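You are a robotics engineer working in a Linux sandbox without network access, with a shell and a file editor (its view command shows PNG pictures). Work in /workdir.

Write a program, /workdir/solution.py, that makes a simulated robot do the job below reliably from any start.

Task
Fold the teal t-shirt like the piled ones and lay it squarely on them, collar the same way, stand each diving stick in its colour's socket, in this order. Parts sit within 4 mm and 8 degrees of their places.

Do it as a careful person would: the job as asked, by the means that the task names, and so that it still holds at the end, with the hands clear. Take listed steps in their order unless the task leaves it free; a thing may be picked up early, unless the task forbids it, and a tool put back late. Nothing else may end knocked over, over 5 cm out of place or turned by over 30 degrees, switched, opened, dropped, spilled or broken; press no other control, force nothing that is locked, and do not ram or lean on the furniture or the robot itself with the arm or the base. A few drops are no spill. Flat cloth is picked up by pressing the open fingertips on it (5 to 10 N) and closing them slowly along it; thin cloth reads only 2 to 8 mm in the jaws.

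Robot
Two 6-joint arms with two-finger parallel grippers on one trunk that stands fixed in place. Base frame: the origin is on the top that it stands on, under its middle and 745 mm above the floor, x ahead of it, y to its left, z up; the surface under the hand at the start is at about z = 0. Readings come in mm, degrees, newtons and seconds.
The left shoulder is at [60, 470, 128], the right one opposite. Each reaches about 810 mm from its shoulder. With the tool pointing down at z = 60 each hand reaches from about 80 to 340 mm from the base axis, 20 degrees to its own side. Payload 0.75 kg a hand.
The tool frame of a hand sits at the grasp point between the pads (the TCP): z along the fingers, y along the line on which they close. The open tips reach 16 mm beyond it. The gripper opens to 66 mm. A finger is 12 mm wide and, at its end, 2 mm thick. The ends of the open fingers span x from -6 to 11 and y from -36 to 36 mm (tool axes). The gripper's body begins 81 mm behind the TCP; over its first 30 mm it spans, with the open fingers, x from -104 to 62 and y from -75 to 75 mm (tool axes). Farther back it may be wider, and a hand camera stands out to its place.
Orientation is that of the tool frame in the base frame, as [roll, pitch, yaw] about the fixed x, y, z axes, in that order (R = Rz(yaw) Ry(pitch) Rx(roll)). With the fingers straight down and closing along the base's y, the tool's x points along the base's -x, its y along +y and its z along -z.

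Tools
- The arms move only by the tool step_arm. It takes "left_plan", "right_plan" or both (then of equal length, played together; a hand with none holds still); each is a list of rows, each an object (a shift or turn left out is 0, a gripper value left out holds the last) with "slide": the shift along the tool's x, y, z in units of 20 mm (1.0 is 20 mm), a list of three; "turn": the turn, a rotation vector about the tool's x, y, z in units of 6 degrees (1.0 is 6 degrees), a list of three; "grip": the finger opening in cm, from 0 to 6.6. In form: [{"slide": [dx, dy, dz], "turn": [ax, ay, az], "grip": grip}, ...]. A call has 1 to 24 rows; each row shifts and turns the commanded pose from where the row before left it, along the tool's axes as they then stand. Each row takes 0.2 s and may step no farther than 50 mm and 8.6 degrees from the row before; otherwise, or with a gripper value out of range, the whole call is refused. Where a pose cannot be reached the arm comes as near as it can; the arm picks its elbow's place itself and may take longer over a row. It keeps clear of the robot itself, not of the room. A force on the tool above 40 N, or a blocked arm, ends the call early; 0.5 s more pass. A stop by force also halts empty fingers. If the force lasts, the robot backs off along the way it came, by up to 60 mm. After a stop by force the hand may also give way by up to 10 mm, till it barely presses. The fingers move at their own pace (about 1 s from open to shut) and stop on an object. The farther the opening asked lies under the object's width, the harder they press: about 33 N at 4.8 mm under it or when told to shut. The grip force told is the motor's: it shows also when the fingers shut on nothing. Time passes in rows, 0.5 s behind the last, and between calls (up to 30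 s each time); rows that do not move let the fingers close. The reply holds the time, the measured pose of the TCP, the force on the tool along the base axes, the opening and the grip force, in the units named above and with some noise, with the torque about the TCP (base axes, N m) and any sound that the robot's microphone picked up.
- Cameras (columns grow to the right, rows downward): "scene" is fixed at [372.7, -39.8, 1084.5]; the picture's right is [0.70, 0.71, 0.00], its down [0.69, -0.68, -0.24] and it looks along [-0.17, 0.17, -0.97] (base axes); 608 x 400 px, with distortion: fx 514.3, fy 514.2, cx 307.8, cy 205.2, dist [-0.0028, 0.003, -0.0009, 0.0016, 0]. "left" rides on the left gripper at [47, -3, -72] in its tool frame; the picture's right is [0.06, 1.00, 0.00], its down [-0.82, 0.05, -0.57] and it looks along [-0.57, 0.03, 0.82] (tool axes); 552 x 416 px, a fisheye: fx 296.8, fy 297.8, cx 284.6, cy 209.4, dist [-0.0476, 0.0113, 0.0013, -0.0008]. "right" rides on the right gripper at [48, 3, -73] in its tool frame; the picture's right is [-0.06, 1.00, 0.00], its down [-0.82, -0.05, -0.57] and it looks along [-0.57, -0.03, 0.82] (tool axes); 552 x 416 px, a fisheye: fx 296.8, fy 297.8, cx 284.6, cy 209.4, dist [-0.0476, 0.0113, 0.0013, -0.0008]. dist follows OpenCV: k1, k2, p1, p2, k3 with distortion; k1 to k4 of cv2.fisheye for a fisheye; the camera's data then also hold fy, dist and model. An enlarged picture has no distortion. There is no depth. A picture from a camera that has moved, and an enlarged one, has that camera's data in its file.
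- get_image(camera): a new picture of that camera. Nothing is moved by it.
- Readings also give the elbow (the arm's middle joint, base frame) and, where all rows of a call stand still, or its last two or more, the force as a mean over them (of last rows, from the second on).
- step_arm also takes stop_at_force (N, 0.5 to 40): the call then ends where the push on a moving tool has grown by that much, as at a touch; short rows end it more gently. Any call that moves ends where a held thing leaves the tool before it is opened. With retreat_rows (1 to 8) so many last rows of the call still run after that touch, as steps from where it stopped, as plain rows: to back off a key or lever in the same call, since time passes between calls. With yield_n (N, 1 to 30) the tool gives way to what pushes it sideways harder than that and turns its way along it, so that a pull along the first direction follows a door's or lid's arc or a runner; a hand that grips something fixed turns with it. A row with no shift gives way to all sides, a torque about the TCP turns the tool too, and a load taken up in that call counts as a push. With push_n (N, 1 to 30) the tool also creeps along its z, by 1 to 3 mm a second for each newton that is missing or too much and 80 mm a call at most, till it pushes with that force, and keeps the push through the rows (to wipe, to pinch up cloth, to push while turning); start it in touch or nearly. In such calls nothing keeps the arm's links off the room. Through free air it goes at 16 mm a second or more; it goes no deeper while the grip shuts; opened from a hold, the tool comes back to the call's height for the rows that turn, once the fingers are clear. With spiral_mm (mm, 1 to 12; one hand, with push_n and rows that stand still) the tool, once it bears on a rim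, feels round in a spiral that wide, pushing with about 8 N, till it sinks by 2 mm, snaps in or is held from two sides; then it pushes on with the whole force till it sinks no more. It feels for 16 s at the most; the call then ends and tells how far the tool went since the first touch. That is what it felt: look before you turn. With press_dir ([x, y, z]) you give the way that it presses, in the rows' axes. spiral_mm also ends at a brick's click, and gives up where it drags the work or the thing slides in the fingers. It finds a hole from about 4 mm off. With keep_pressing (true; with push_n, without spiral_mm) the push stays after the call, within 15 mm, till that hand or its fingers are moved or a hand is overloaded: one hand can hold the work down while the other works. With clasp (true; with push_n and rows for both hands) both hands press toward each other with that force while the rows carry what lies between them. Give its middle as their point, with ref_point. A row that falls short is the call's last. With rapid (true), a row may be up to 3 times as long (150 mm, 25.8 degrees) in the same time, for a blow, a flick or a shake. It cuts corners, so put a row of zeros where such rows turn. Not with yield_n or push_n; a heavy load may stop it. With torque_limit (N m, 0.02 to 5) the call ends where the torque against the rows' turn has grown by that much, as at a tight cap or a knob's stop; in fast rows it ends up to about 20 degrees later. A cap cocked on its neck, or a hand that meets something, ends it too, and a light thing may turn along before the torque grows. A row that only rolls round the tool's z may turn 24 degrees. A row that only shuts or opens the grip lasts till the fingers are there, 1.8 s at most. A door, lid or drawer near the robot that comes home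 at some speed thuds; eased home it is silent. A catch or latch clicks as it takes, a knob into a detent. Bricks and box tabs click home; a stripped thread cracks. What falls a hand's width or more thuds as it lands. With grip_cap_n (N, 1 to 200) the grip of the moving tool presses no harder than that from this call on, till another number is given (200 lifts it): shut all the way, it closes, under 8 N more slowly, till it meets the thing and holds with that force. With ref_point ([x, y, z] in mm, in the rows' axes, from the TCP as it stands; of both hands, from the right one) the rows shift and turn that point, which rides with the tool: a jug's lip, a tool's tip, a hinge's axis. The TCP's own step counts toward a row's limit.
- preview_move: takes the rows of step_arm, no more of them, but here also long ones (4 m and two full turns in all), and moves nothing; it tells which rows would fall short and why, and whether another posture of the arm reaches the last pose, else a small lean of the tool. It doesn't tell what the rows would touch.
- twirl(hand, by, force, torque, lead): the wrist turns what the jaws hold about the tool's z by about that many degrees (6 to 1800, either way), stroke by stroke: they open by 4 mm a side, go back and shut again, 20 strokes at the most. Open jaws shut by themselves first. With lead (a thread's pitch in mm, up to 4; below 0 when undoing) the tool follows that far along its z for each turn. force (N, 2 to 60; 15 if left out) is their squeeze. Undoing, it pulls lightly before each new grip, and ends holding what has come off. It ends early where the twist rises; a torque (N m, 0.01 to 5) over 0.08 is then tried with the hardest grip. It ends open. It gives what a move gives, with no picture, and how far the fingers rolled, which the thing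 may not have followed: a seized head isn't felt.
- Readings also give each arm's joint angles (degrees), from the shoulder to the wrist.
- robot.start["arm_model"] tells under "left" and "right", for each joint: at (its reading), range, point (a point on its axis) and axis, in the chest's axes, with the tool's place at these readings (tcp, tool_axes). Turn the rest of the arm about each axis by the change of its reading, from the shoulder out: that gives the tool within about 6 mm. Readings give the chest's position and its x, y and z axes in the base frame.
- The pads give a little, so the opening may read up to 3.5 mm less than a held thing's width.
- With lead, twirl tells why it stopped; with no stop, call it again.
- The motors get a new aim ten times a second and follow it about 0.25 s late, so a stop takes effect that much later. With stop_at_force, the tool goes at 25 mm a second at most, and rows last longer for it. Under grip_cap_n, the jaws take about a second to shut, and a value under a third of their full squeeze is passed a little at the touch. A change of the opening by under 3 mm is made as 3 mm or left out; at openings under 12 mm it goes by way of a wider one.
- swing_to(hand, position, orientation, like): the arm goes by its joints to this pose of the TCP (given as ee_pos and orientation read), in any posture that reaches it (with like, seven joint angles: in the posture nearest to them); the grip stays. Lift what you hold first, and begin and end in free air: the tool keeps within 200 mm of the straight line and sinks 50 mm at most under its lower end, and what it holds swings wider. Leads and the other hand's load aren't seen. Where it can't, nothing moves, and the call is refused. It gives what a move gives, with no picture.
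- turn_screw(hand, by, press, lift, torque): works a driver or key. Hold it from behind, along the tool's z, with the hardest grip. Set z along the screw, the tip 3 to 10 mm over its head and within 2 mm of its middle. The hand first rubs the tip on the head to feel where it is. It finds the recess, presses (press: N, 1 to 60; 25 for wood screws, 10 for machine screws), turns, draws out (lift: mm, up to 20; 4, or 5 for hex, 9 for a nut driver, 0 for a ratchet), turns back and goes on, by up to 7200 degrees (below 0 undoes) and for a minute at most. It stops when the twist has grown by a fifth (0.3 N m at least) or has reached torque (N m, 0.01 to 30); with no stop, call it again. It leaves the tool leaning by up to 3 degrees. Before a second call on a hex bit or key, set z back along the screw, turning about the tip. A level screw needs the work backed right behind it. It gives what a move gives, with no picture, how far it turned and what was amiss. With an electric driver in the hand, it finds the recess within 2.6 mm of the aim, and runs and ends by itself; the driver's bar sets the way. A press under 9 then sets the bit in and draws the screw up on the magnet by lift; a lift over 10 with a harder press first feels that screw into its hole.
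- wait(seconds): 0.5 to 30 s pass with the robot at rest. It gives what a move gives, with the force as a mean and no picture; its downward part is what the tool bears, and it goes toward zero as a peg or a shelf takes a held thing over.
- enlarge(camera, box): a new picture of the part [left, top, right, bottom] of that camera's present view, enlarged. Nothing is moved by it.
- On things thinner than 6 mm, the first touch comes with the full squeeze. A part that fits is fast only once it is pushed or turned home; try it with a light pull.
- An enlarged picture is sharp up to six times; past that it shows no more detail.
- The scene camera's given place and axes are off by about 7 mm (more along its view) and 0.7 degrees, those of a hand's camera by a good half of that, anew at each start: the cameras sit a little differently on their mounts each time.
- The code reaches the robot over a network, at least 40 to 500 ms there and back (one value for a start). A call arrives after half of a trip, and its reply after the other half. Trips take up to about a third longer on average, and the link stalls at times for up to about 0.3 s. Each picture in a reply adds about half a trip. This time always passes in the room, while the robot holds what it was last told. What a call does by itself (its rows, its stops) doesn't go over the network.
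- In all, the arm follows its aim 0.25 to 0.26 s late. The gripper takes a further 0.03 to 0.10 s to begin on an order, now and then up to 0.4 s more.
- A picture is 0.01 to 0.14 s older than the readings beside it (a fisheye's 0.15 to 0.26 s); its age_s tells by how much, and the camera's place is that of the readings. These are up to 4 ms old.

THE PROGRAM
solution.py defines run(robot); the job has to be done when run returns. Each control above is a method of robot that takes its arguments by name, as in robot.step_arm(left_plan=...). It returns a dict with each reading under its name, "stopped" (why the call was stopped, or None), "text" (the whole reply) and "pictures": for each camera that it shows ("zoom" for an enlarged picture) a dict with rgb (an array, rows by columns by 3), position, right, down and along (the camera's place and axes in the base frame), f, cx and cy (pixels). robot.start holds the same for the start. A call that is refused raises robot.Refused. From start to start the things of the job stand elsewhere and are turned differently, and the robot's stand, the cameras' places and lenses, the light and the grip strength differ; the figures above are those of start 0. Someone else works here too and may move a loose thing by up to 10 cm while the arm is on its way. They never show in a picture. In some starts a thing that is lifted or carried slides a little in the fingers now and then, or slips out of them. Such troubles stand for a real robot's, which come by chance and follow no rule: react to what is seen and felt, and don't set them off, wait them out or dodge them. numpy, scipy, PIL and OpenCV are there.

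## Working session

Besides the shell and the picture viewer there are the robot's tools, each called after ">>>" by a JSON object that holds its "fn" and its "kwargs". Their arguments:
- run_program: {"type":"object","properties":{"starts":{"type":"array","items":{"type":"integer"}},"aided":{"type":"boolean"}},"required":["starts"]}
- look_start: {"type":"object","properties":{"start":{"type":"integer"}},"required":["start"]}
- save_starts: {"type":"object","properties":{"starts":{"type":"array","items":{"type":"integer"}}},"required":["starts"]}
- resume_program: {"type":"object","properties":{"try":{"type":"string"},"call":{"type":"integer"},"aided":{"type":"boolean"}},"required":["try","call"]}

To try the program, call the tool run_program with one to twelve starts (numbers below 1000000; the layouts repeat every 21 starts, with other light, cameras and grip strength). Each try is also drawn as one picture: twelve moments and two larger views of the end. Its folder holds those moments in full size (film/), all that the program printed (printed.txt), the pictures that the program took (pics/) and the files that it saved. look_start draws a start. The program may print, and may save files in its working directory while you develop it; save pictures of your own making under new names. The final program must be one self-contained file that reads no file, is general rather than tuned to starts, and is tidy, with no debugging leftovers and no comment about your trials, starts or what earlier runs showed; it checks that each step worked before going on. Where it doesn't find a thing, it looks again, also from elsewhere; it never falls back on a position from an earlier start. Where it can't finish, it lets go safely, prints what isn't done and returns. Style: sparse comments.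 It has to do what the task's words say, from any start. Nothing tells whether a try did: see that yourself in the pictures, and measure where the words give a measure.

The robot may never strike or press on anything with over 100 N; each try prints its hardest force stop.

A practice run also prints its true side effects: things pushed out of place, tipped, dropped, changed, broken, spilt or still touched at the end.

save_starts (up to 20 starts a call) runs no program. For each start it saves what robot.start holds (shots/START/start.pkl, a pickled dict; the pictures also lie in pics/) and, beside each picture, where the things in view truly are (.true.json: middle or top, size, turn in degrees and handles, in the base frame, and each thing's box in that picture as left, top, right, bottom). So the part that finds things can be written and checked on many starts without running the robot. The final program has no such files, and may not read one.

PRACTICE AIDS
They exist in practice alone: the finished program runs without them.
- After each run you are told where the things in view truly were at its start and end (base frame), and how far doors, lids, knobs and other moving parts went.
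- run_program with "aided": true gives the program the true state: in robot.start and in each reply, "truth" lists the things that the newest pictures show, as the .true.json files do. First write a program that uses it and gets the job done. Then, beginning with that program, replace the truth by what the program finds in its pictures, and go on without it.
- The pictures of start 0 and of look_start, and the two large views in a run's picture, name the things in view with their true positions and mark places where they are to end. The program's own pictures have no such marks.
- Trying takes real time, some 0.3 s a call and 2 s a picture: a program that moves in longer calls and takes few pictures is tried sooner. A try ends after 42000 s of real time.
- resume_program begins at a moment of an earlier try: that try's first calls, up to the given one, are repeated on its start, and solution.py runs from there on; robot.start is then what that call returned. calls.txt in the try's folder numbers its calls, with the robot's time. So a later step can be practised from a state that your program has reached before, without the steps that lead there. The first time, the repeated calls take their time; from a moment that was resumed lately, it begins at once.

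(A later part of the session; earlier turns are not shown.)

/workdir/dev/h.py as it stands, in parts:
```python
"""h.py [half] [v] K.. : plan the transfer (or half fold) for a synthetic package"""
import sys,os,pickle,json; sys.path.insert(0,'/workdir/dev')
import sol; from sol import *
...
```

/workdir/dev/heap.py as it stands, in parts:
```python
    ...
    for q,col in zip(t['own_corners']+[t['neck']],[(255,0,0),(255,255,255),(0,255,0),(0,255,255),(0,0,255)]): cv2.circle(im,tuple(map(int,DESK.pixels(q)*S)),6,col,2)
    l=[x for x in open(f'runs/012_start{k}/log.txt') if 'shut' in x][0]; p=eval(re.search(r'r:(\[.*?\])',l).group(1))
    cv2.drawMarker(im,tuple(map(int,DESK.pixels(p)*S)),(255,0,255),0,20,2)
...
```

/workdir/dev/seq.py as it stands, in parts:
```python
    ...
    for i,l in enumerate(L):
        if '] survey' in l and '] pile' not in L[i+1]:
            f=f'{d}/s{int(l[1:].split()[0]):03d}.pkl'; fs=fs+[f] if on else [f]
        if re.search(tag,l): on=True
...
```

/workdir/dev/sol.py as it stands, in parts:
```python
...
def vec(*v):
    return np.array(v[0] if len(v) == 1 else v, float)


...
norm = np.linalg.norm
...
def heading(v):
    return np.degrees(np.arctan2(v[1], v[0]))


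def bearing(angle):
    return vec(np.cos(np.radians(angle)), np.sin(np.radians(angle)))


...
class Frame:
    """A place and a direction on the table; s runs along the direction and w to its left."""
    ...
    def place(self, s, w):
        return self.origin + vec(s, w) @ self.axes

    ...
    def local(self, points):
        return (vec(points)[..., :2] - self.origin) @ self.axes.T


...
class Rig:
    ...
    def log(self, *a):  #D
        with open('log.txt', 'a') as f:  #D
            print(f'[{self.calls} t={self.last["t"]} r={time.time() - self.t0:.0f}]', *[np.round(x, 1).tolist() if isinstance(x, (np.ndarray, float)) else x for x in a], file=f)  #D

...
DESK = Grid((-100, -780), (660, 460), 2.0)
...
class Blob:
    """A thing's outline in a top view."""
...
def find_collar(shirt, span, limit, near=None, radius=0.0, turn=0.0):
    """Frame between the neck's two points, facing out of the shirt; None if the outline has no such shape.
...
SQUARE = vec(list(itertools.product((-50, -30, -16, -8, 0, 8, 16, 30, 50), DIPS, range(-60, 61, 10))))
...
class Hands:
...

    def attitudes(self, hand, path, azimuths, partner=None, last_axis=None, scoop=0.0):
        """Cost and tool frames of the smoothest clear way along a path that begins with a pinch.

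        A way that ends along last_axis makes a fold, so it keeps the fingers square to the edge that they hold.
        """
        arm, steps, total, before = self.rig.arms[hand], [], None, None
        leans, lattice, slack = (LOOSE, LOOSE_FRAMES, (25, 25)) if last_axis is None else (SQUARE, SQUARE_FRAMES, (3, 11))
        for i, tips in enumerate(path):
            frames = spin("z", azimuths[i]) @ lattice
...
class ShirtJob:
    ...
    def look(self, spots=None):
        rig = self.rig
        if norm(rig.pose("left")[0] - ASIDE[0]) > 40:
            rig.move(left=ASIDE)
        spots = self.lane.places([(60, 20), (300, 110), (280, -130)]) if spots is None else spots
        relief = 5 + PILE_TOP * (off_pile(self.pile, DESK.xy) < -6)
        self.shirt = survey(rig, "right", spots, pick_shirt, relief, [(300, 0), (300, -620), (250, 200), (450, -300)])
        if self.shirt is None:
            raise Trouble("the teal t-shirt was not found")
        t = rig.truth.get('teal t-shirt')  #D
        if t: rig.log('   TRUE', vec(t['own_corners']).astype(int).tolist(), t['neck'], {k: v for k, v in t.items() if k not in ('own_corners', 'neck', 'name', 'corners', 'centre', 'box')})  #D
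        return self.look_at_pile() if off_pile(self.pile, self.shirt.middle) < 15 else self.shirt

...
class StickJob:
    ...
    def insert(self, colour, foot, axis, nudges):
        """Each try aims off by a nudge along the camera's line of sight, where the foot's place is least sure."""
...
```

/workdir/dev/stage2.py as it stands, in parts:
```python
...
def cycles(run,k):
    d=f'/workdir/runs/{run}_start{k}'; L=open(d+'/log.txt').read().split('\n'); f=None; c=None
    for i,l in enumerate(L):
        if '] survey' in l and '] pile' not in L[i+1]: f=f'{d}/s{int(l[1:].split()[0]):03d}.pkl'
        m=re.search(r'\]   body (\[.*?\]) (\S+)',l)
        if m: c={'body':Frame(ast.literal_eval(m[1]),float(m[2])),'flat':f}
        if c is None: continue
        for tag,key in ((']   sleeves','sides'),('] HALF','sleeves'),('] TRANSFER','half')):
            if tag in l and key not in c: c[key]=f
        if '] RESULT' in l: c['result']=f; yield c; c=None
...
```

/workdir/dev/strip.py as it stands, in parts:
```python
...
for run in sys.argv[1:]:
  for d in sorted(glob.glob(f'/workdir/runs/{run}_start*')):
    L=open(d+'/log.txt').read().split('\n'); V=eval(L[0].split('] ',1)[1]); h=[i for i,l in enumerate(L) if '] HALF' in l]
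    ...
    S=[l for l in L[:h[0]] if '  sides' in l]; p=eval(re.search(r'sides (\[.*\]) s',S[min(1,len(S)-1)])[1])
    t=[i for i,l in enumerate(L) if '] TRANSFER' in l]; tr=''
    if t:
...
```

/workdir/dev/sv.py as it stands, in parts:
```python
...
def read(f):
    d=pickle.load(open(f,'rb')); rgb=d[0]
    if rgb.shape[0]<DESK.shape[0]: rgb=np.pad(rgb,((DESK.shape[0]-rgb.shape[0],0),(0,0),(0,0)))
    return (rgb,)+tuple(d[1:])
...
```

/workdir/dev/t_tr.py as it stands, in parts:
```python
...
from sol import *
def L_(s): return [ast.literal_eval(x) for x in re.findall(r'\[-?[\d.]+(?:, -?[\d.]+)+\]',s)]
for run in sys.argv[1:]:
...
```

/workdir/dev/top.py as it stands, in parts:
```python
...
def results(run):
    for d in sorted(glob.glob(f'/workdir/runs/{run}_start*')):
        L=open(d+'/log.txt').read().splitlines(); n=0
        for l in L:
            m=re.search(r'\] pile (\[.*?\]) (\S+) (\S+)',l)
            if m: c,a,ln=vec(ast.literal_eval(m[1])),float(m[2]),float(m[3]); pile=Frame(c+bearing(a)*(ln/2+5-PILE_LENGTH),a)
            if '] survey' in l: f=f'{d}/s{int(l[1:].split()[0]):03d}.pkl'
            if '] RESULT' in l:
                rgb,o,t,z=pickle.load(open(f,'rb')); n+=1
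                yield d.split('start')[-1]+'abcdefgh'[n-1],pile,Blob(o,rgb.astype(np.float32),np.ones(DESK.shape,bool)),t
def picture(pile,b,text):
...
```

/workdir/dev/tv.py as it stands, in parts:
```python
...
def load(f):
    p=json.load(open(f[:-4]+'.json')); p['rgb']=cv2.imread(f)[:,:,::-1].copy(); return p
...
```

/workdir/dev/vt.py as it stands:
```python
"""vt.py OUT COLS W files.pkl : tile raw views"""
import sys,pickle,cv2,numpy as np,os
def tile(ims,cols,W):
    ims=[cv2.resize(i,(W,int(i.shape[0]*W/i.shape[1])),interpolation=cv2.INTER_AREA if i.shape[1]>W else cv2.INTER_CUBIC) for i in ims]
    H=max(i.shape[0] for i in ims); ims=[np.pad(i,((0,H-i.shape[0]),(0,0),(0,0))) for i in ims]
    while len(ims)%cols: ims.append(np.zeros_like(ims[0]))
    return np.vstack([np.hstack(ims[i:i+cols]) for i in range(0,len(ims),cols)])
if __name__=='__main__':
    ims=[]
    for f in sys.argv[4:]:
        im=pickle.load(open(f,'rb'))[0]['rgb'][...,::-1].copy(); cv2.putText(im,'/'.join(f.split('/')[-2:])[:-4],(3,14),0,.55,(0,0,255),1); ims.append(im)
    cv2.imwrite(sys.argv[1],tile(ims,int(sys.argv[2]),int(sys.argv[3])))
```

View /tmp/a.png

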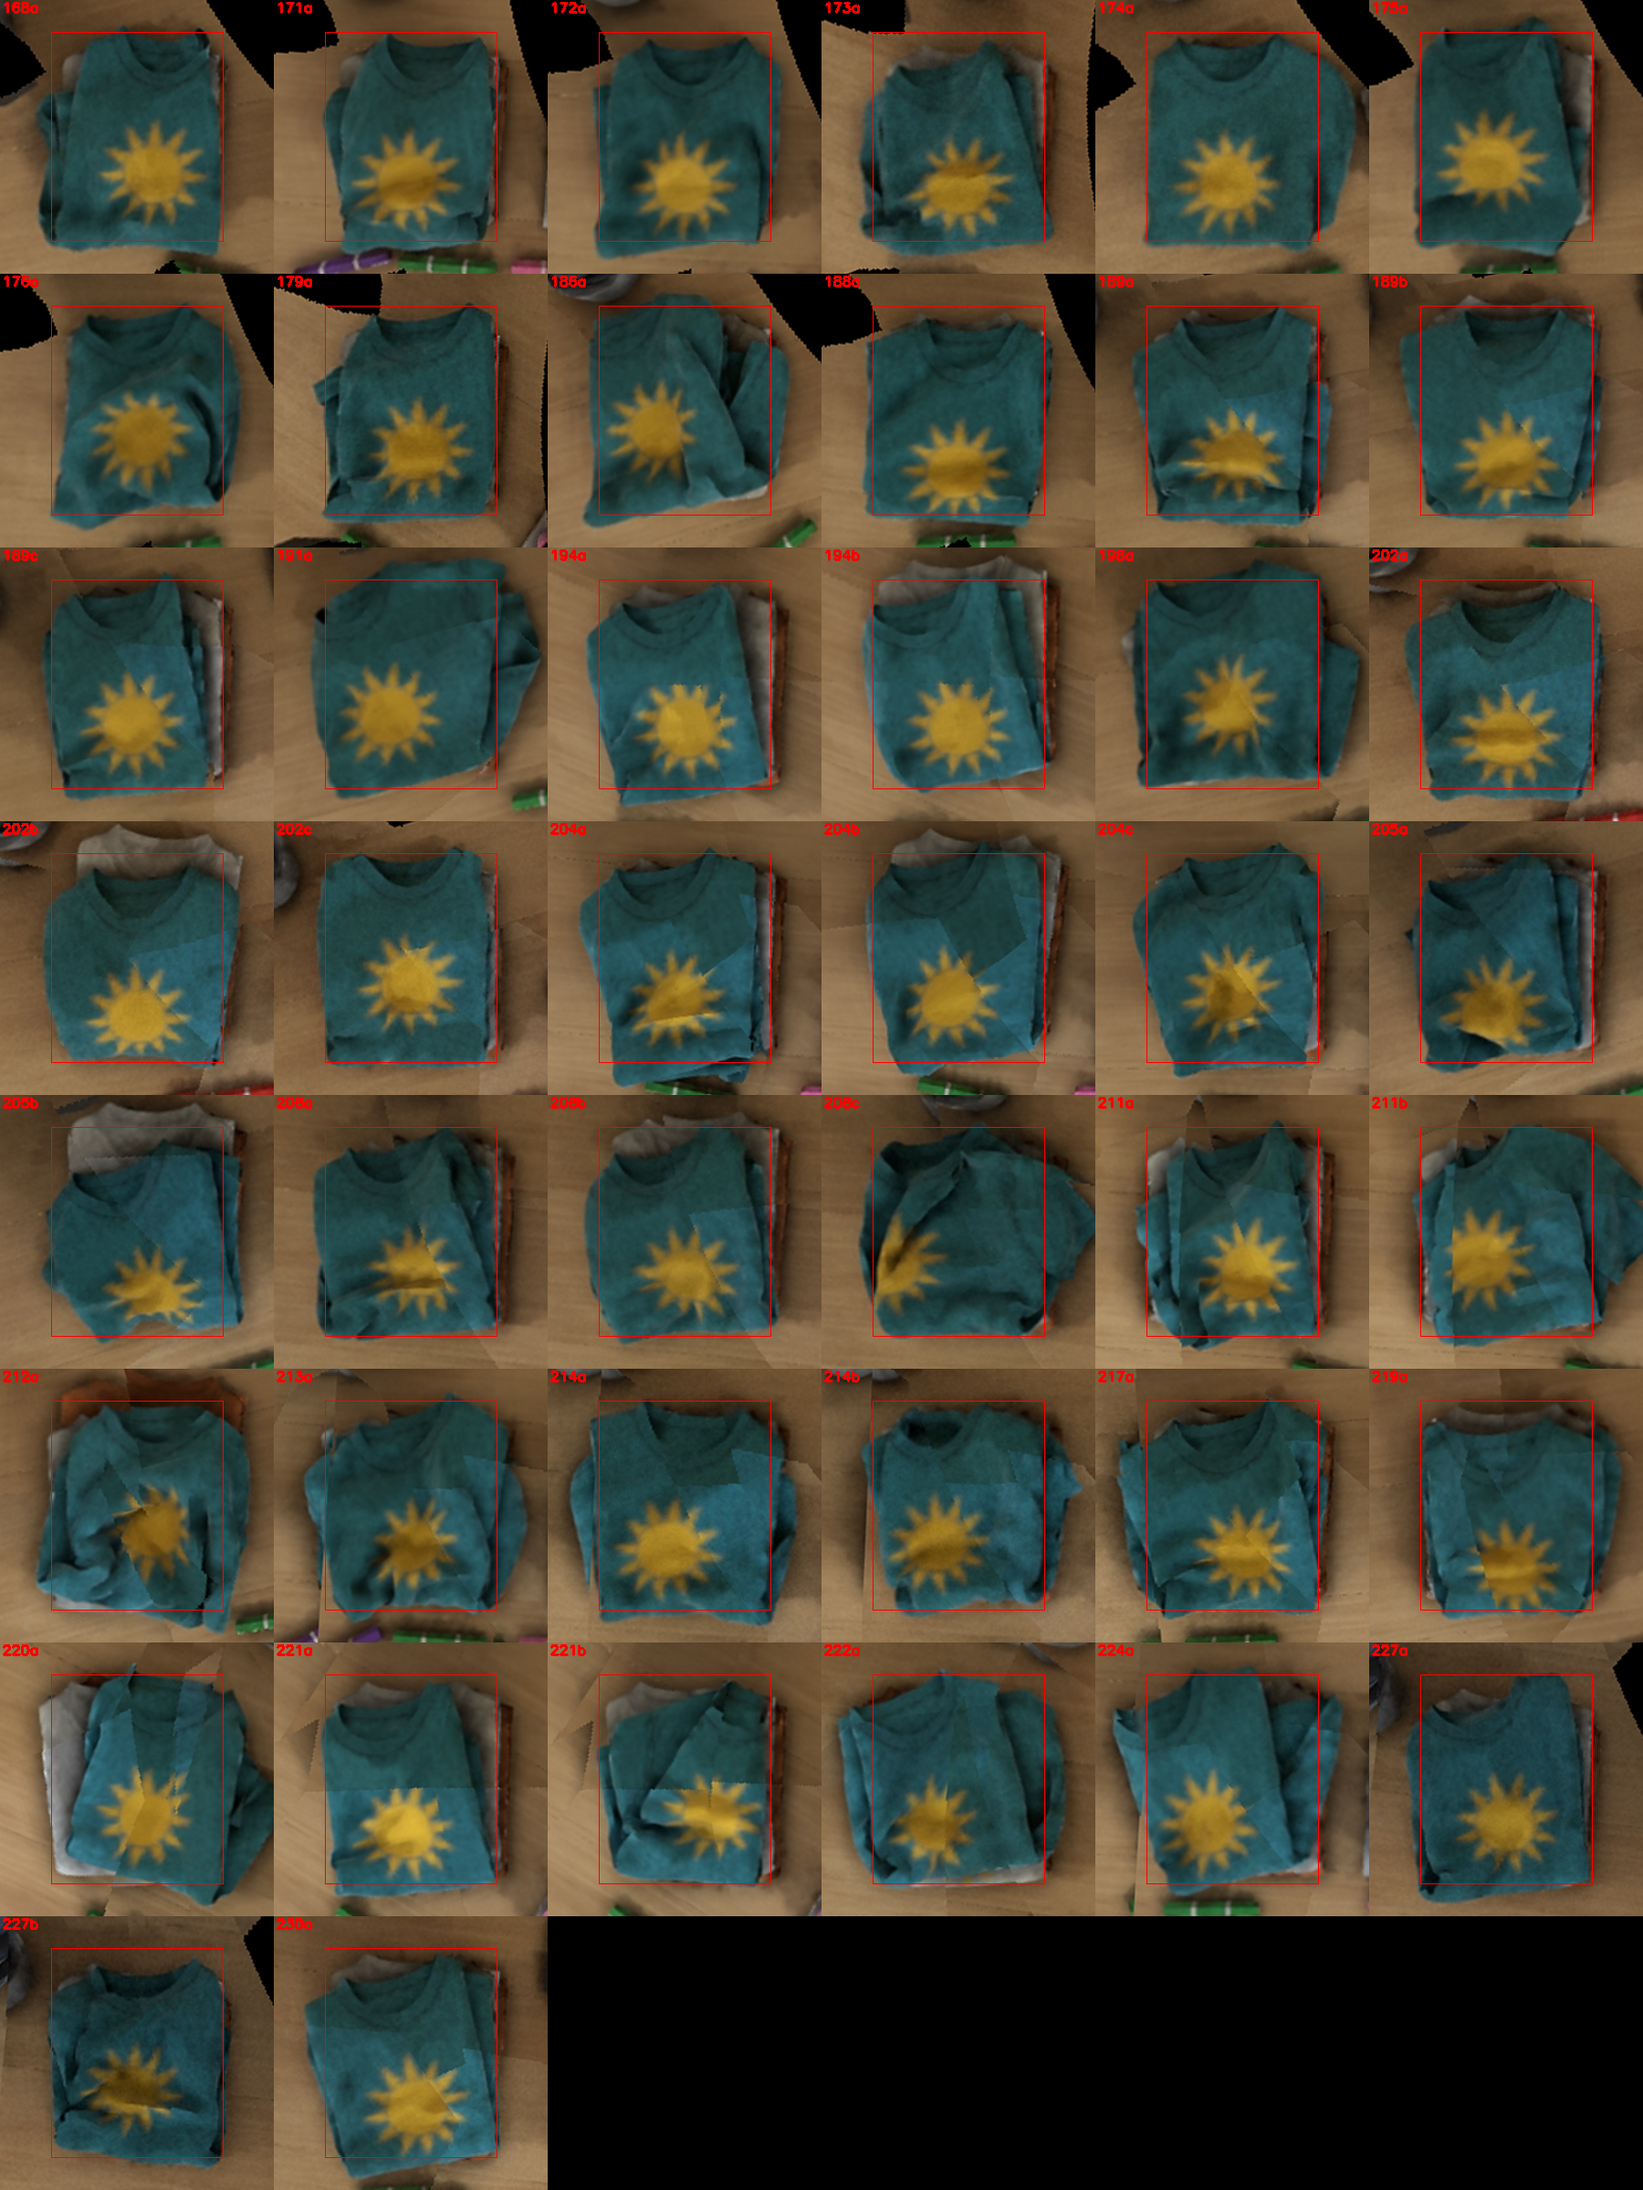

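```bash
cd /workdir/dev; cat > t_x.py <<'E'
"""t_x.py RUN.. : pinches and outcome of each transfer"""
import sys,glob,re,ast; sys.path.insert(0,'/workdir/dev')
from sol import *
def L_(s): return [ast.literal_eval(x) for x in re.findall(r'\[-?[\d.]+(?:, -?[\d.]+)+\]',s)]
for run in sys.argv[1:]:
  for d in sorted(glob.glob(f'/workdir/runs/{run}_start*')):
    L=open(d+'/log.txt').read().splitlines(); cur=None; n=0; var=''; T=None
    for l in L:
        m=re.search(r'\] pile (\[.*?\]) (\S+) (\S+)',l)
        if m: pile=Frame(ast.literal_eval(m[1]),float(m[2]))
        if '] VARIANT' in l: var=l.split('VARIANT')[1]
        if '] HEM' in l: fresh=True
        if ']    TRUE [' in l: T=L_(l)
        if '] TRANSFER' in l: cur={'size':l.split('size')[1].split()[:2],'l':[],'r':[],'fresh':fresh,'T':T,'att':[]}; fresh=False
        if cur is None: continue
        if ']   grips' in l: cur['g']=L_(l)
        if '] attitude' in l: cur['att'].append(l.split('attitude')[1])
        if '] shut' in l:
            for h,p,w in re.findall(r' ([lr]):(\[.*?\]) F\[.*?\] w([\d.]+)',l):
                if 'again' in l or 'anew' in l: cur[h].pop()
                cur[h].append((ast.literal_eval(p),float(w)))
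        if ']    goal' in l: cur['goal']=L_(l)
        if '] UPSET' in l: print(d[14:],'UPSET',l[-40:]); cur=None; continue
        if '] RESULT' in l: cur['res']=L_(l); n+=1
        if 'TRUE {' in l and 'res' in cur:
            t=ast.literal_eval(l[l.index('{'):l.index('}')+1]); w=ast.literal_eval(l[l.index('}')+2:]); g=cur['goal']
            ends=vec(g[:2])+vec(g[2:]); H=Frame(ends.mean(0),heading(ends[0]-ends[1])-90); P=Frame(w['centre'],pile.angle)
            hem=P.local(vec(t['own_corners'])[:2]); hem=hem[np.argsort(-hem[:,1])]
            T=vec(cur['T']); pin=vec([cur[h][-1][0] for h in 'lr']); B=Frame(pin.mean(0),heading(pin[0]-pin[1])-90)
            I=lambda v:np.round(v).astype(int).tolist()
            if cur['fresh']: print(d[14:].replace('_start','/')+'abcdefgh'[n-1]+var,'| tab',*[round(float(x)) for x in cur['size']],'sep',round(norm((pin[0]-pin[1])[:2])),*[f"{h}:"+','.join(f'z{p[2]}w{x}' for p,x in cur[h]) for h in 'lr'],*cur['att'],
              '| before neck',I(B.local(T[4])),'hem',I(B.local(T[:2].mean(0))),'| after neck',I(H.local(t['neck'])),'hem',I(H.local(vec(t['own_corners'])[:2].mean(0))),'| size',I(cur['res'][0]),'over',I(cur['res'][1]))
            cur=None
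E
python t_x.py 022 023 024
```

```text
022_start168 UPSET UPSET the fingers did not take the cloth
022_start169 UPSET UPSET the fingers did not take the cloth
022_start169 UPSET UPSET the fingers did not take the cloth
022_start169 UPSET UPSET the fingers did not take the cloth
022/171a | tab 212 163 sep 101 l:z8w7.2 r:z7w7.8 | before neck [184, 3] hem [169, 2] | after neck [-179, 23] hem [-141, 17] | size [235, 189] over [11, 0, -5, -2]
022/172a | tab 216 182 sep 113 l:z12w11.2 r:z10w7.9 | before neck [179, 18] hem [156, 31] | after neck [-180, 17] hem [-151, 6] | size [228, 213] over [16, 9, -10, 3]
022/173a | tab 216 206 sep 102 l:z10w8.0 r:z5w7.7 | before neck [169, 2] hem [145, -5] | after neck [-166, -5] hem [-133, -38] | size [220, 203] over [13, 6, -14, 11]
022/174a | tab 208 218 sep 112 l:z9w7.4 r:z7w7.9 | before neck [168, -28] hem [150, -7] | after neck [-184, -15] hem [-163, 17] | size [230, 221] over [8, 38, -6, -2]
022/175a | tab 227 189 sep 123 l:z6w6.3 r:z5w7.9 | before neck [182, 25] hem [138, 15] | after neck [-199, -15] hem [-115, -9] | size [254, 185] over [13, -8, 12, 4]
022/176a | tab 222 196 sep 114 l:z10w11.3 r:z4w6.2 | before neck [173, 22] hem [138, 2] | after neck [-184, 16] hem [-140, 21] | size [252, 188] over [13, 17, -1, -3]
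022/179a | tab 216 175 sep 109 l:z5w7.3 r:z10w8.3 | before neck [165, -7] hem [149, 7] | after neck [-190, 17] hem [-141, -24] | size [230, 195] over [6, -3, -1, 9]
022/186a | tab 227 204 sep 118 l:z11w6.2 r:z6w8.2 | before neck [173, -7] hem [155, -7] | after neck [-188, -48] hem [-133, 21] | size [250, 220] over [10, 18, 10, 13]
022/188a | tab 211 190 sep 111 l:z1w8.1 r:z10w8.7 | before neck [171, 5] hem [165, -2] | after neck [-173, 0] hem [-165, -21] | size [221, 200] over [10, 5, -18, 9]
023/189a | tab 218 174 sep 105 l:z3w8.0 r:z7w8.0 | before neck [181, 15] hem [147, 7] | after neck [-182, -2] hem [-134, -10] | size [238, 205] over [10, 12, -3, 13]
023/189c | tab 214 161 sep 96 l:z2w6.9 r:z6w8.0 | before neck [176, -4] hem [153, -4] | after neck [-180, -21] hem [-151, -42] | size [234, 174] over [10, -17, 4, 8]
023/191a | tab 216 191 sep 121 l:z15w3.2,z10w3.2 r:z7w8.8 | before neck [182, -10] hem [171, -23] | after neck [-190, -63] hem [-155, 10] | size [242, 251] over [7, 45, 22, 11]
023_start191 UPSET ] UPSET the folded shirt is out of shape
023/194a | tab 216 170 sep 106 l:z7w7.6 r:z8w10.1 | before neck [177, -11] hem [166, -8] | after neck [-173, -12] hem [-146, -31] | size [221, 169] over [17, -6, -7, 11]
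023/198a | tab 220 212 sep 122 l:z9w6.3 r:z9w5.9 | before neck [182, -11] hem [156, -13] | after neck [-205, -35] hem [-151, -6] | size [235, 244] over [-4, 42, 16, 13]
023_start198 UPSET ] UPSET the folded shirt is out of shape
023/202a | tab 215 183 sep 105 l:z10w8.6 r:z5w8.1 | before neck [173, 28] hem [161, 18] | after neck [-173, 9] hem [-156, 4] | size [229, 212] over [11, 12, -12, 14]
023/202c | tab 218 172 sep 105 l:z11w7.8 r:z7w8.6 | before neck [176, 11] hem [139, 7] | after neck [-190, 5] hem [-140, 10] | size [236, 189] over [4, -7, 4, 7]
023/204a | tab 231 170 sep 92 l:z5w9.5 r:z13w8.7 | before neck [185, 22] hem [76, 8] | after neck [-189, 7] hem [-50, 53] | size [253, 194] over [24, -9, 3, 19]
023/204c | tab 228 180 sep 95 l:z4w9.5 r:z8w6.8 | before neck [185, 29] hem [143, 8] | after neck [-197, 18] hem [-123, -20] | size [247, 211] over [15, 4, 8, 12]
023/205a | tab 210 163 sep 110 l:z7w7.0 r:z8w11.0 | before neck [169, -8] hem [153, -8] | after neck [-176, -37] hem [-145, -52] | size [232, 187] over [8, -11, 0, 11]
023/208a | tab 216 194 sep 128 l:z6w7.5 r:z8w8.7 | before neck [176, 13] hem [164, 12] | after neck [-180, 7] hem [-157, -7] | size [222, 196] over [2, 0, -3, 10]
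023/208c | tab 218 215 sep 114 l:z3w8.1 r:z9w10.1 | before neck [177, -2] hem [134, 27] | after neck [-191, -16] hem [-127, 32] | size [234, 262] over [0, 60, 3, 12]
024/211a | tab 218 169 sep 105 l:z7w7.7 r:z6w9.7 | before neck [174, -37] hem [149, -29] | after neck [-173, -28] hem [-128, -45] | size [234, 188] over [12, -5, 3, 9]
024/211b | tab 210 224 sep 111 l:z8w8.8 r:z5w8.1 | before neck [178, 28] hem [151, 13] | after neck [-175, 18] hem [-129, 46] | size [227, 260] over [8, 74, 1, 6]
024/212a | tab 214 218 sep 122 l:z22w5.5,z12w7.5 r:z9w5.7 | before neck [177, 0] hem [143, 25] | after neck [-185, 15] hem [-104, 22] | size [234, 218] over [23, 27, -8, 14]
024/213a | tab 214 180 sep 112 l:z6w7.0 r:z7w7.4 | before neck [183, 10] hem [155, 2] | after neck [-179, -7] hem [-146, 10] | size [234, 237] over [10, 30, 5, 21]
024/214a | tab 226 191 sep 111 l:z7w7.3 r:z6w8.1 | before neck [185, -3] hem [152, 5] | after neck [-182, -8] hem [-133, -4] | size [242, 247] over [14, 26, -4, 30]
024/214b | tab 210 189 sep 116 l:z7w7.0 r:z5w6.2 | before neck [176, 38] hem [159, 34] | after neck [-177, 25] hem [-137, 50] | size [228, 226] over [5, 37, -7, 11]
024/217a | tab 212 178 sep 114 l:z4w7.3 r:z6w7.9 | before neck [165, -12] hem [141, -18] | after neck [-182, -26] hem [-154, -48] | size [239, 227] over [7, 8, 0, 29]
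024/219a | tab 209 176 sep 106 l:z14w11.8 r:z7w10.9 | before neck [167, -12] hem [169, -19] | after neck [-162, -8] hem [-169, 13] | size [220, 215] over [8, 29, -20, -3]
024/220a | tab 245 217 sep 109 l:z15w8.2 r:z6w9.0 | before neck [175, -49] hem [159, -16] | after neck [-194, -22] hem [-145, 34] | size [234, 227] over [22, 66, 4, -17]
024/221a | tab 212 178 sep 112 l:z2w7.9 r:z4w9.1 | before neck [164, -5] hem [153, 5] | after neck [-162, -35] hem [-141, -34] | size [224, 176] over [12, -3, -12, 2]
024/221b | tab 210 166 sep 108 l:z2w9.1 r:z6w8.6 | before neck [156, 39] hem [152, 21] | after neck [-170, 47] hem [-130, -10] | size [218, 183] over [1, -7, -11, 0]
024/222a | tab 207 220 sep 117 l:z25w7.0 r:z6w8.8 | before neck [169, 1] hem [143, 40] | after neck [-175, -53] hem [-160, 4] | size [224, 238] over [2, 20, 2, 36]
024/224a | tab 209 160 sep 89 l:z5w6.5 r:z6w8.4 | before neck [167, -15] hem [166, 9] | after neck [-172, -89] hem [-169, 18] | size [236, 244] over [12, 24, 6, 35]
024/227a | tab 217 189 sep 121 l:z4w7.8 r:z7w8.8 | before neck [186, -4] hem [151, 8] | after neck [-171, -33] hem [-143, -23] | size [236, 191] over [19, -6, -1, 14]
024/227b | tab 219 191 sep 108 l:z4w8.6 r:z9w7.5 | before neck [180, -1] hem [173, 14] | after neck [-174, -18] hem [-138, -12] | size [225, 196] over [10, 6, -14, 1]
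024/230a | tab 217 179 sep 105 l:z4w7.9 r:z9w7.9 | before neck [167, 7] hem [169, -15] | after neck [-170, -16] hem [-162, -24] | size [219, 211] over [20, 0, -10, 19]
```

```bash
cd /workdir/dev; cat > /tmp/t.py <<'E'
import sys,glob,re,ast; sys.path.insert(0,'/workdir/dev')
from sol import *
def L_(s): return [ast.literal_eval(x) for x in re.findall(r'\[-?[\d.]+(?:, -?[\d.]+)+\]',s)]
rows=[]
for run in ('022','023','024'):
  for d in sorted(glob.glob(f'/workdir/runs/{run}_start*')):
    L=open(d+'/log.txt').read().splitlines(); cur=None; n=0
    for l in L:
        m=re.search(r'\] pile (\[.*?\]) (\S+) (\S+)',l)
        if m: pile=Frame(ast.literal_eval(m[1]),float(m[2]))
        if '] HEM' in l: fresh=True
        if ']    TRUE [' in l: T=L_(l)
        if '] TRANSFER' in l: cur={'l':[],'r':[],'fresh':fresh,'T':T,'want':{},'shift':{}}; fresh=False
        if cur is None: continue
        if ']   grips' in l: cur['g']=L_(l)
        if ']    want' in l: cur['want'][l.split()[4][0]]=L_(l)
        if ']   hover' in l: cur['shift'][l.split()[4][0]]=L_(l)[-1]
        if '] shut' in l:
            for h,p,w in re.findall(r' ([lr]):(\[.*?\]) F\[.*?\] w([\d.]+)',l): cur[h].append((ast.literal_eval(p),float(w)))
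        if ']    goal' in l: cur['goal']=L_(l)
        if '] UPSET' in l: cur=None; continue
        if '] RESULT' in l: cur['res']=L_(l); n+=1
        if 'TRUE {' in l and 'res' in cur:
            t=ast.literal_eval(l[l.index('{'):l.index('}')+1]); g=cur['goal']
            if cur['fresh'] and 'g' in cur:
                T=vec(cur['T']); pin=vec([cur[h][-1][0] for h in 'lr']); B=Frame(pin.mean(0),heading(pin[0]-pin[1])-90)
                s,w=vec(cur['g'][:2]); ang=heading((w[0]-w[1],-(s[0]-s[1])))  # rotation of planned pinch frame in package frame
                planned=vec([cur['want'][h][0][:2] for h in 'lr'])-vec([cur['shift'][h] for h in 'lr']); P=Frame(planned.mean(0),heading(planned[0]-planned[1])-90)
                ends=vec(g[:2])+vec(g[2:]); H=Frame(ends.mean(0),heading(ends[0]-ends[1])-90); G=Frame(vec(g[:2]).mean(0),heading(vec(g[0])-g[1])-90)
                exp=Frame((s.mean(),w.mean()),ang).local((-17,0))[1]
                rows.append([exp,P.local(T[4])[1],B.local(T[4])[1],H.local(t['neck'])[1],G.local(t['neck'])[1],cur['l'][-1][1],cur['r'][-1][1],pin[0][2],pin[1][2]])
            cur=None
R=vec(rows); np.set_printoptions(suppress=True,precision=1,linewidth=150)
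for i,nm in enumerate(['expected->true in planned frame','planned->actual pinch','before->after','actual end->goal']): dd=R[:,i+1]-R[:,i]; print(nm,dd.mean().round(1),dd.std().round(1))
tot=R[:,4]-R[:,0]; print('total',tot.mean(),tot.std()); 
X=np.c_[np.diff(R[:,:3],axis=1),R[:,0],R[:,5:],np.ones(len(R))]
c=np.linalg.lstsq(X,tot,rcond=None)[0]; print(c.round(2).tolist(),(tot-X@c).std())
print(np.corrcoef(np.c_[np.diff(R[:,:5],axis=1),R[:,0]].T).round(2).tolist())
E
python /tmp/t.py
```

```text
expected->true in planned frame 6.8 13.1
planned->actual pinch -3.9 10.4
before->after -12.9 21.4
actual end->goal -0.6 3.8
total -10.532392444425104 29.987748595433366
[1.15, 0.44, -0.5, 7.15, -5.24, -0.42, 1.8, -39.45] 15.627358508176513
[[1.0, -0.05, 0.37, -0.08, -0.45], [-0.05, 1.0, -0.06, 0.12, 0.05], [0.37, -0.06, 1.0, -0.12, -0.37], [-0.08, 0.12, -0.12, 1.0, 0.13], [-0.45, 0.05, -0.37, 0.13, 1.0]]
```

```bash
cd /workdir/dev; grep -n "def square_up" -A24 src_015/e_shirt.py | cut -c1-200; grep -ln "square_up" src_*/e_shirt.py; grep -c "SQUARE" ../runs/01[568]_start*/log.txt ../runs/02[12]_start*/log.txt | grep -v ":0"; sed -n 1,60p src/b_marks.py
```

```text
348:    def square_up(self):
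349-        """Lay the shirt on the pile anew until it lies squarely; tells whether it is done."""
350-        bias = vec(0, 0)
351-        for tries_left in (2, 1, 0):
352-            neat, square, off = self.judge()
353-            if not neat or square or not tries_left:
354-                return neat and square
355-            if time.time() - self.rig.t0 > 6000: raise Trouble('dev time')  #D
356-            bias = np.clip(bias - 0.7 * off, -25, 25)
357-            self.lay_on_pile(self.pile.angle, 1, bias)
358-
359-    def run(self):
360-        for _ in range(3):
361-            try:
362-                body = self.spread()
363-                for step in (self.fold_hem_corners, self.fold_sleeves, self.tuck_in, self.fold_half, self.turn_onto_pile):
364-                    body = self.persist(step, body)
365-                if self.square_up():
366-                    return
367-                self.lead = self.neck_point(Frame(self.pile.origin, self.pile.angle + 180))
368-            except Upset as upset:  #D
369-                self.rig.log('UPSET', upset)  #D
370-            except Upset:  #F
371-                self.look()
372-            if time.time() - self.rig.t0 > 3500: raise Trouble('dev time')  #D
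src_015/e_shirt.py
src_016/e_shirt.py
src_018/e_shirt.py
src_021/e_shirt.py
src_022/e_shirt.py
src_023/e_shirt.py


# ---------------------------------------------------------------- sticks, sockets, calibration

STICKS = ("purple", "green", "pink", "yellow", "blue", "red")
STICK_LENGTH, STICK_AXIS, SOCKET_TOP, SOCKET_MIDDLE = 120.0, 8.0, 36.0, 22.0
BENCH = Grid((60, -180), (620, 680), 1.0)


def whole_blobs(rgb, seen, grid, colour, gaps):
    """Measures of the blobs of a colour that nothing cuts off."""
    inside = cv2.erode(seen.astype(np.uint8), grid.disc(5)) > 0
    outlines = grid.outlines(tidy(coloured(rgb, colour) & seen, grid, 3, gaps))
    return [measure(o) for o in outlines if len(o) > 40 and inside[tuple(grid.pixels(o).T[::-1])].all()]


def lying_sticks(view, slack=0.1, grid=BENCH):
    """Middle and direction of each stick that lies in full view."""
    rgb, seen = view.top(grid, STICK_AXIS)
    found = {}
    for colour in STICKS:
        mask = tidy(coloured(rgb, colour) & seen, grid, 5, 1)
        parts = [o for o in grid.outlines(mask) if len(o) > 40 and measure(o)[3] < 45][:7]
        inside = cv2.erode(seen.astype(np.uint8), grid.disc(5)) > 0
        best = slack
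        for count in (1, 2, 3):
            for group in itertools.combinations(parts, count):
                outline = np.vstack(group)
                middle, along, length, width, area = measure(outline)
                filled = sum(measure(o)[4] for o in group) / max(area, 1)
                miss = abs(length / (STICK_LENGTH + 2) - 1)
                if (miss < best and 11 < width < 45 and filled > 0.68
                        and inside[tuple(grid.pixels(outline).T[::-1])].all()):
                    best, found[colour] = miss, (middle, along)
    return found


def sockets(view, grid=BENCH):
    """Middle of each socket in view: a round blob of colour beside others of its kind."""
    rgb, seen = view.top(grid, SOCKET_MIDDLE)
    blobs = [(colour, middle) for colour in STICKS
             for middle, _, length, width, _ in whole_blobs(rgb, seen, grid, colour, 13)
             if 23 < width < 42 and length < 85]
    mates = lambda p, colour: {c for c, q in blobs if c != colour and 38 < norm(p - q) < 80}
    return {c: p for c, p in sorted(blobs, key=lambda b: len(mates(b[1], b[0]))) if len(mates(p, c)) >= 2}


def sightings(view, slack):
    marks = {("stick", c): at(p, STICK_AXIS) for c, (p, _) in lying_sticks(view, slack).items()}
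    marks.update({("socket", c): at(p, SOCKET_MIDDLE) for c, p in sockets(view).items()})
    return marks


def adjust(arms, views, slack):
    """Bundle adjustment of both arms' errors and of the sticks' and sockets' places."""
    seen = [sightings(view, slack) for view in views]
    names = sorted({name for marks in seen for name in marks})
    if not names:
        return {}, dict.fromkeys(arms, 0)
    guess = vec([np.median([marks[n] for marks in seen if n in marks], 0) for n in names])
```

```bash
cd /workdir/dev; cat > /tmp/t.py <<'E'
import sys,glob,re,ast,pickle; sys.path.insert(0,'/workdir/dev')
from sol import *
from vt import tile
out={}; ims=[]
for run in ('023','024'):
  for d in sorted(glob.glob(f'/workdir/runs/{run}_start*')):
    L=open(d+'/log.txt').read().splitlines(); tag=None
    for i,l in enumerate(L):
        m=re.search(r'\] (FOLD|HALF|TRANSFER|NEARER|HEM|DRAW|DIAG)',l)
        if m: tag=m[1]
        m=re.search(r'\]   body (\[.*?\]) (\S+)',l)
        if m: body=Frame(ast.literal_eval(m[1]),float(m[2]))
        if '] survey' in l: f=f'{d}/s{int(l[1:].split()[0]):03d}.pkl'
        if ']   follow' in l and tag in('FOLD','HALF'):
            rgb,o,t,z=pickle.load(open(f,'rb')); b=Blob(o,rgb.astype(np.float32),np.ones(DESK.shape,bool)); n=vec(t['neck'][:2]); a=heading(n-b.middle)
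            c=find_collar(b,75,3.6,Frame(n+bearing(a)*17,a),40,22)
            e=None if c is None else Frame(c.origin,a).local(n)
            key=tag+('' if tag=='HALF' else str(int(b.area<90000))); out.setdefault(key,[]).append(e)
            if tag=='HALF':
                F=Frame(n,a); g=np.stack(np.meshgrid(np.arange(-230,50,1.),np.arange(-130,130,1.),indexing='ij'),-1); px=((F.origin+g@F.axes-DESK.low)/2).astype(np.float32)
                im=cv2.remap(b.rgb,px[...,::-1].copy(),None,cv2.INTER_CUBIC).clip(0,255).astype(np.uint8)[...,::-1].copy(); cv2.circle(im,(130,230),3,(0,0,255),-1)
                if c is not None:
                    for w in(-49,49): s_,w_=F.local(c.place(0,w)); cv2.circle(im,(int(w_+130),int(s_+230)),3,(0,255,255),-1)
                cv2.putText(im,d[-3:],(3,14),0,.5,(0,0,255),2); ims.append(im)
for k,v in out.items():
    e=vec([x for x in v if x is not None]); print(k,len(v),len(e),e.mean(0).round(1),e.std(0).round(1))
cv2.imwrite('/tmp/a.png',tile(ims,7,230))
E
python /tmp/t.py
```

```text
FOLD1 42 36 [-10.9   5.2] [4.8 8.4]
HALF 28 22 [-11.3   6. ] [4.8 6.3]
FOLD0 20 19 [-15.1   4.7] [4.2 6.6]
```

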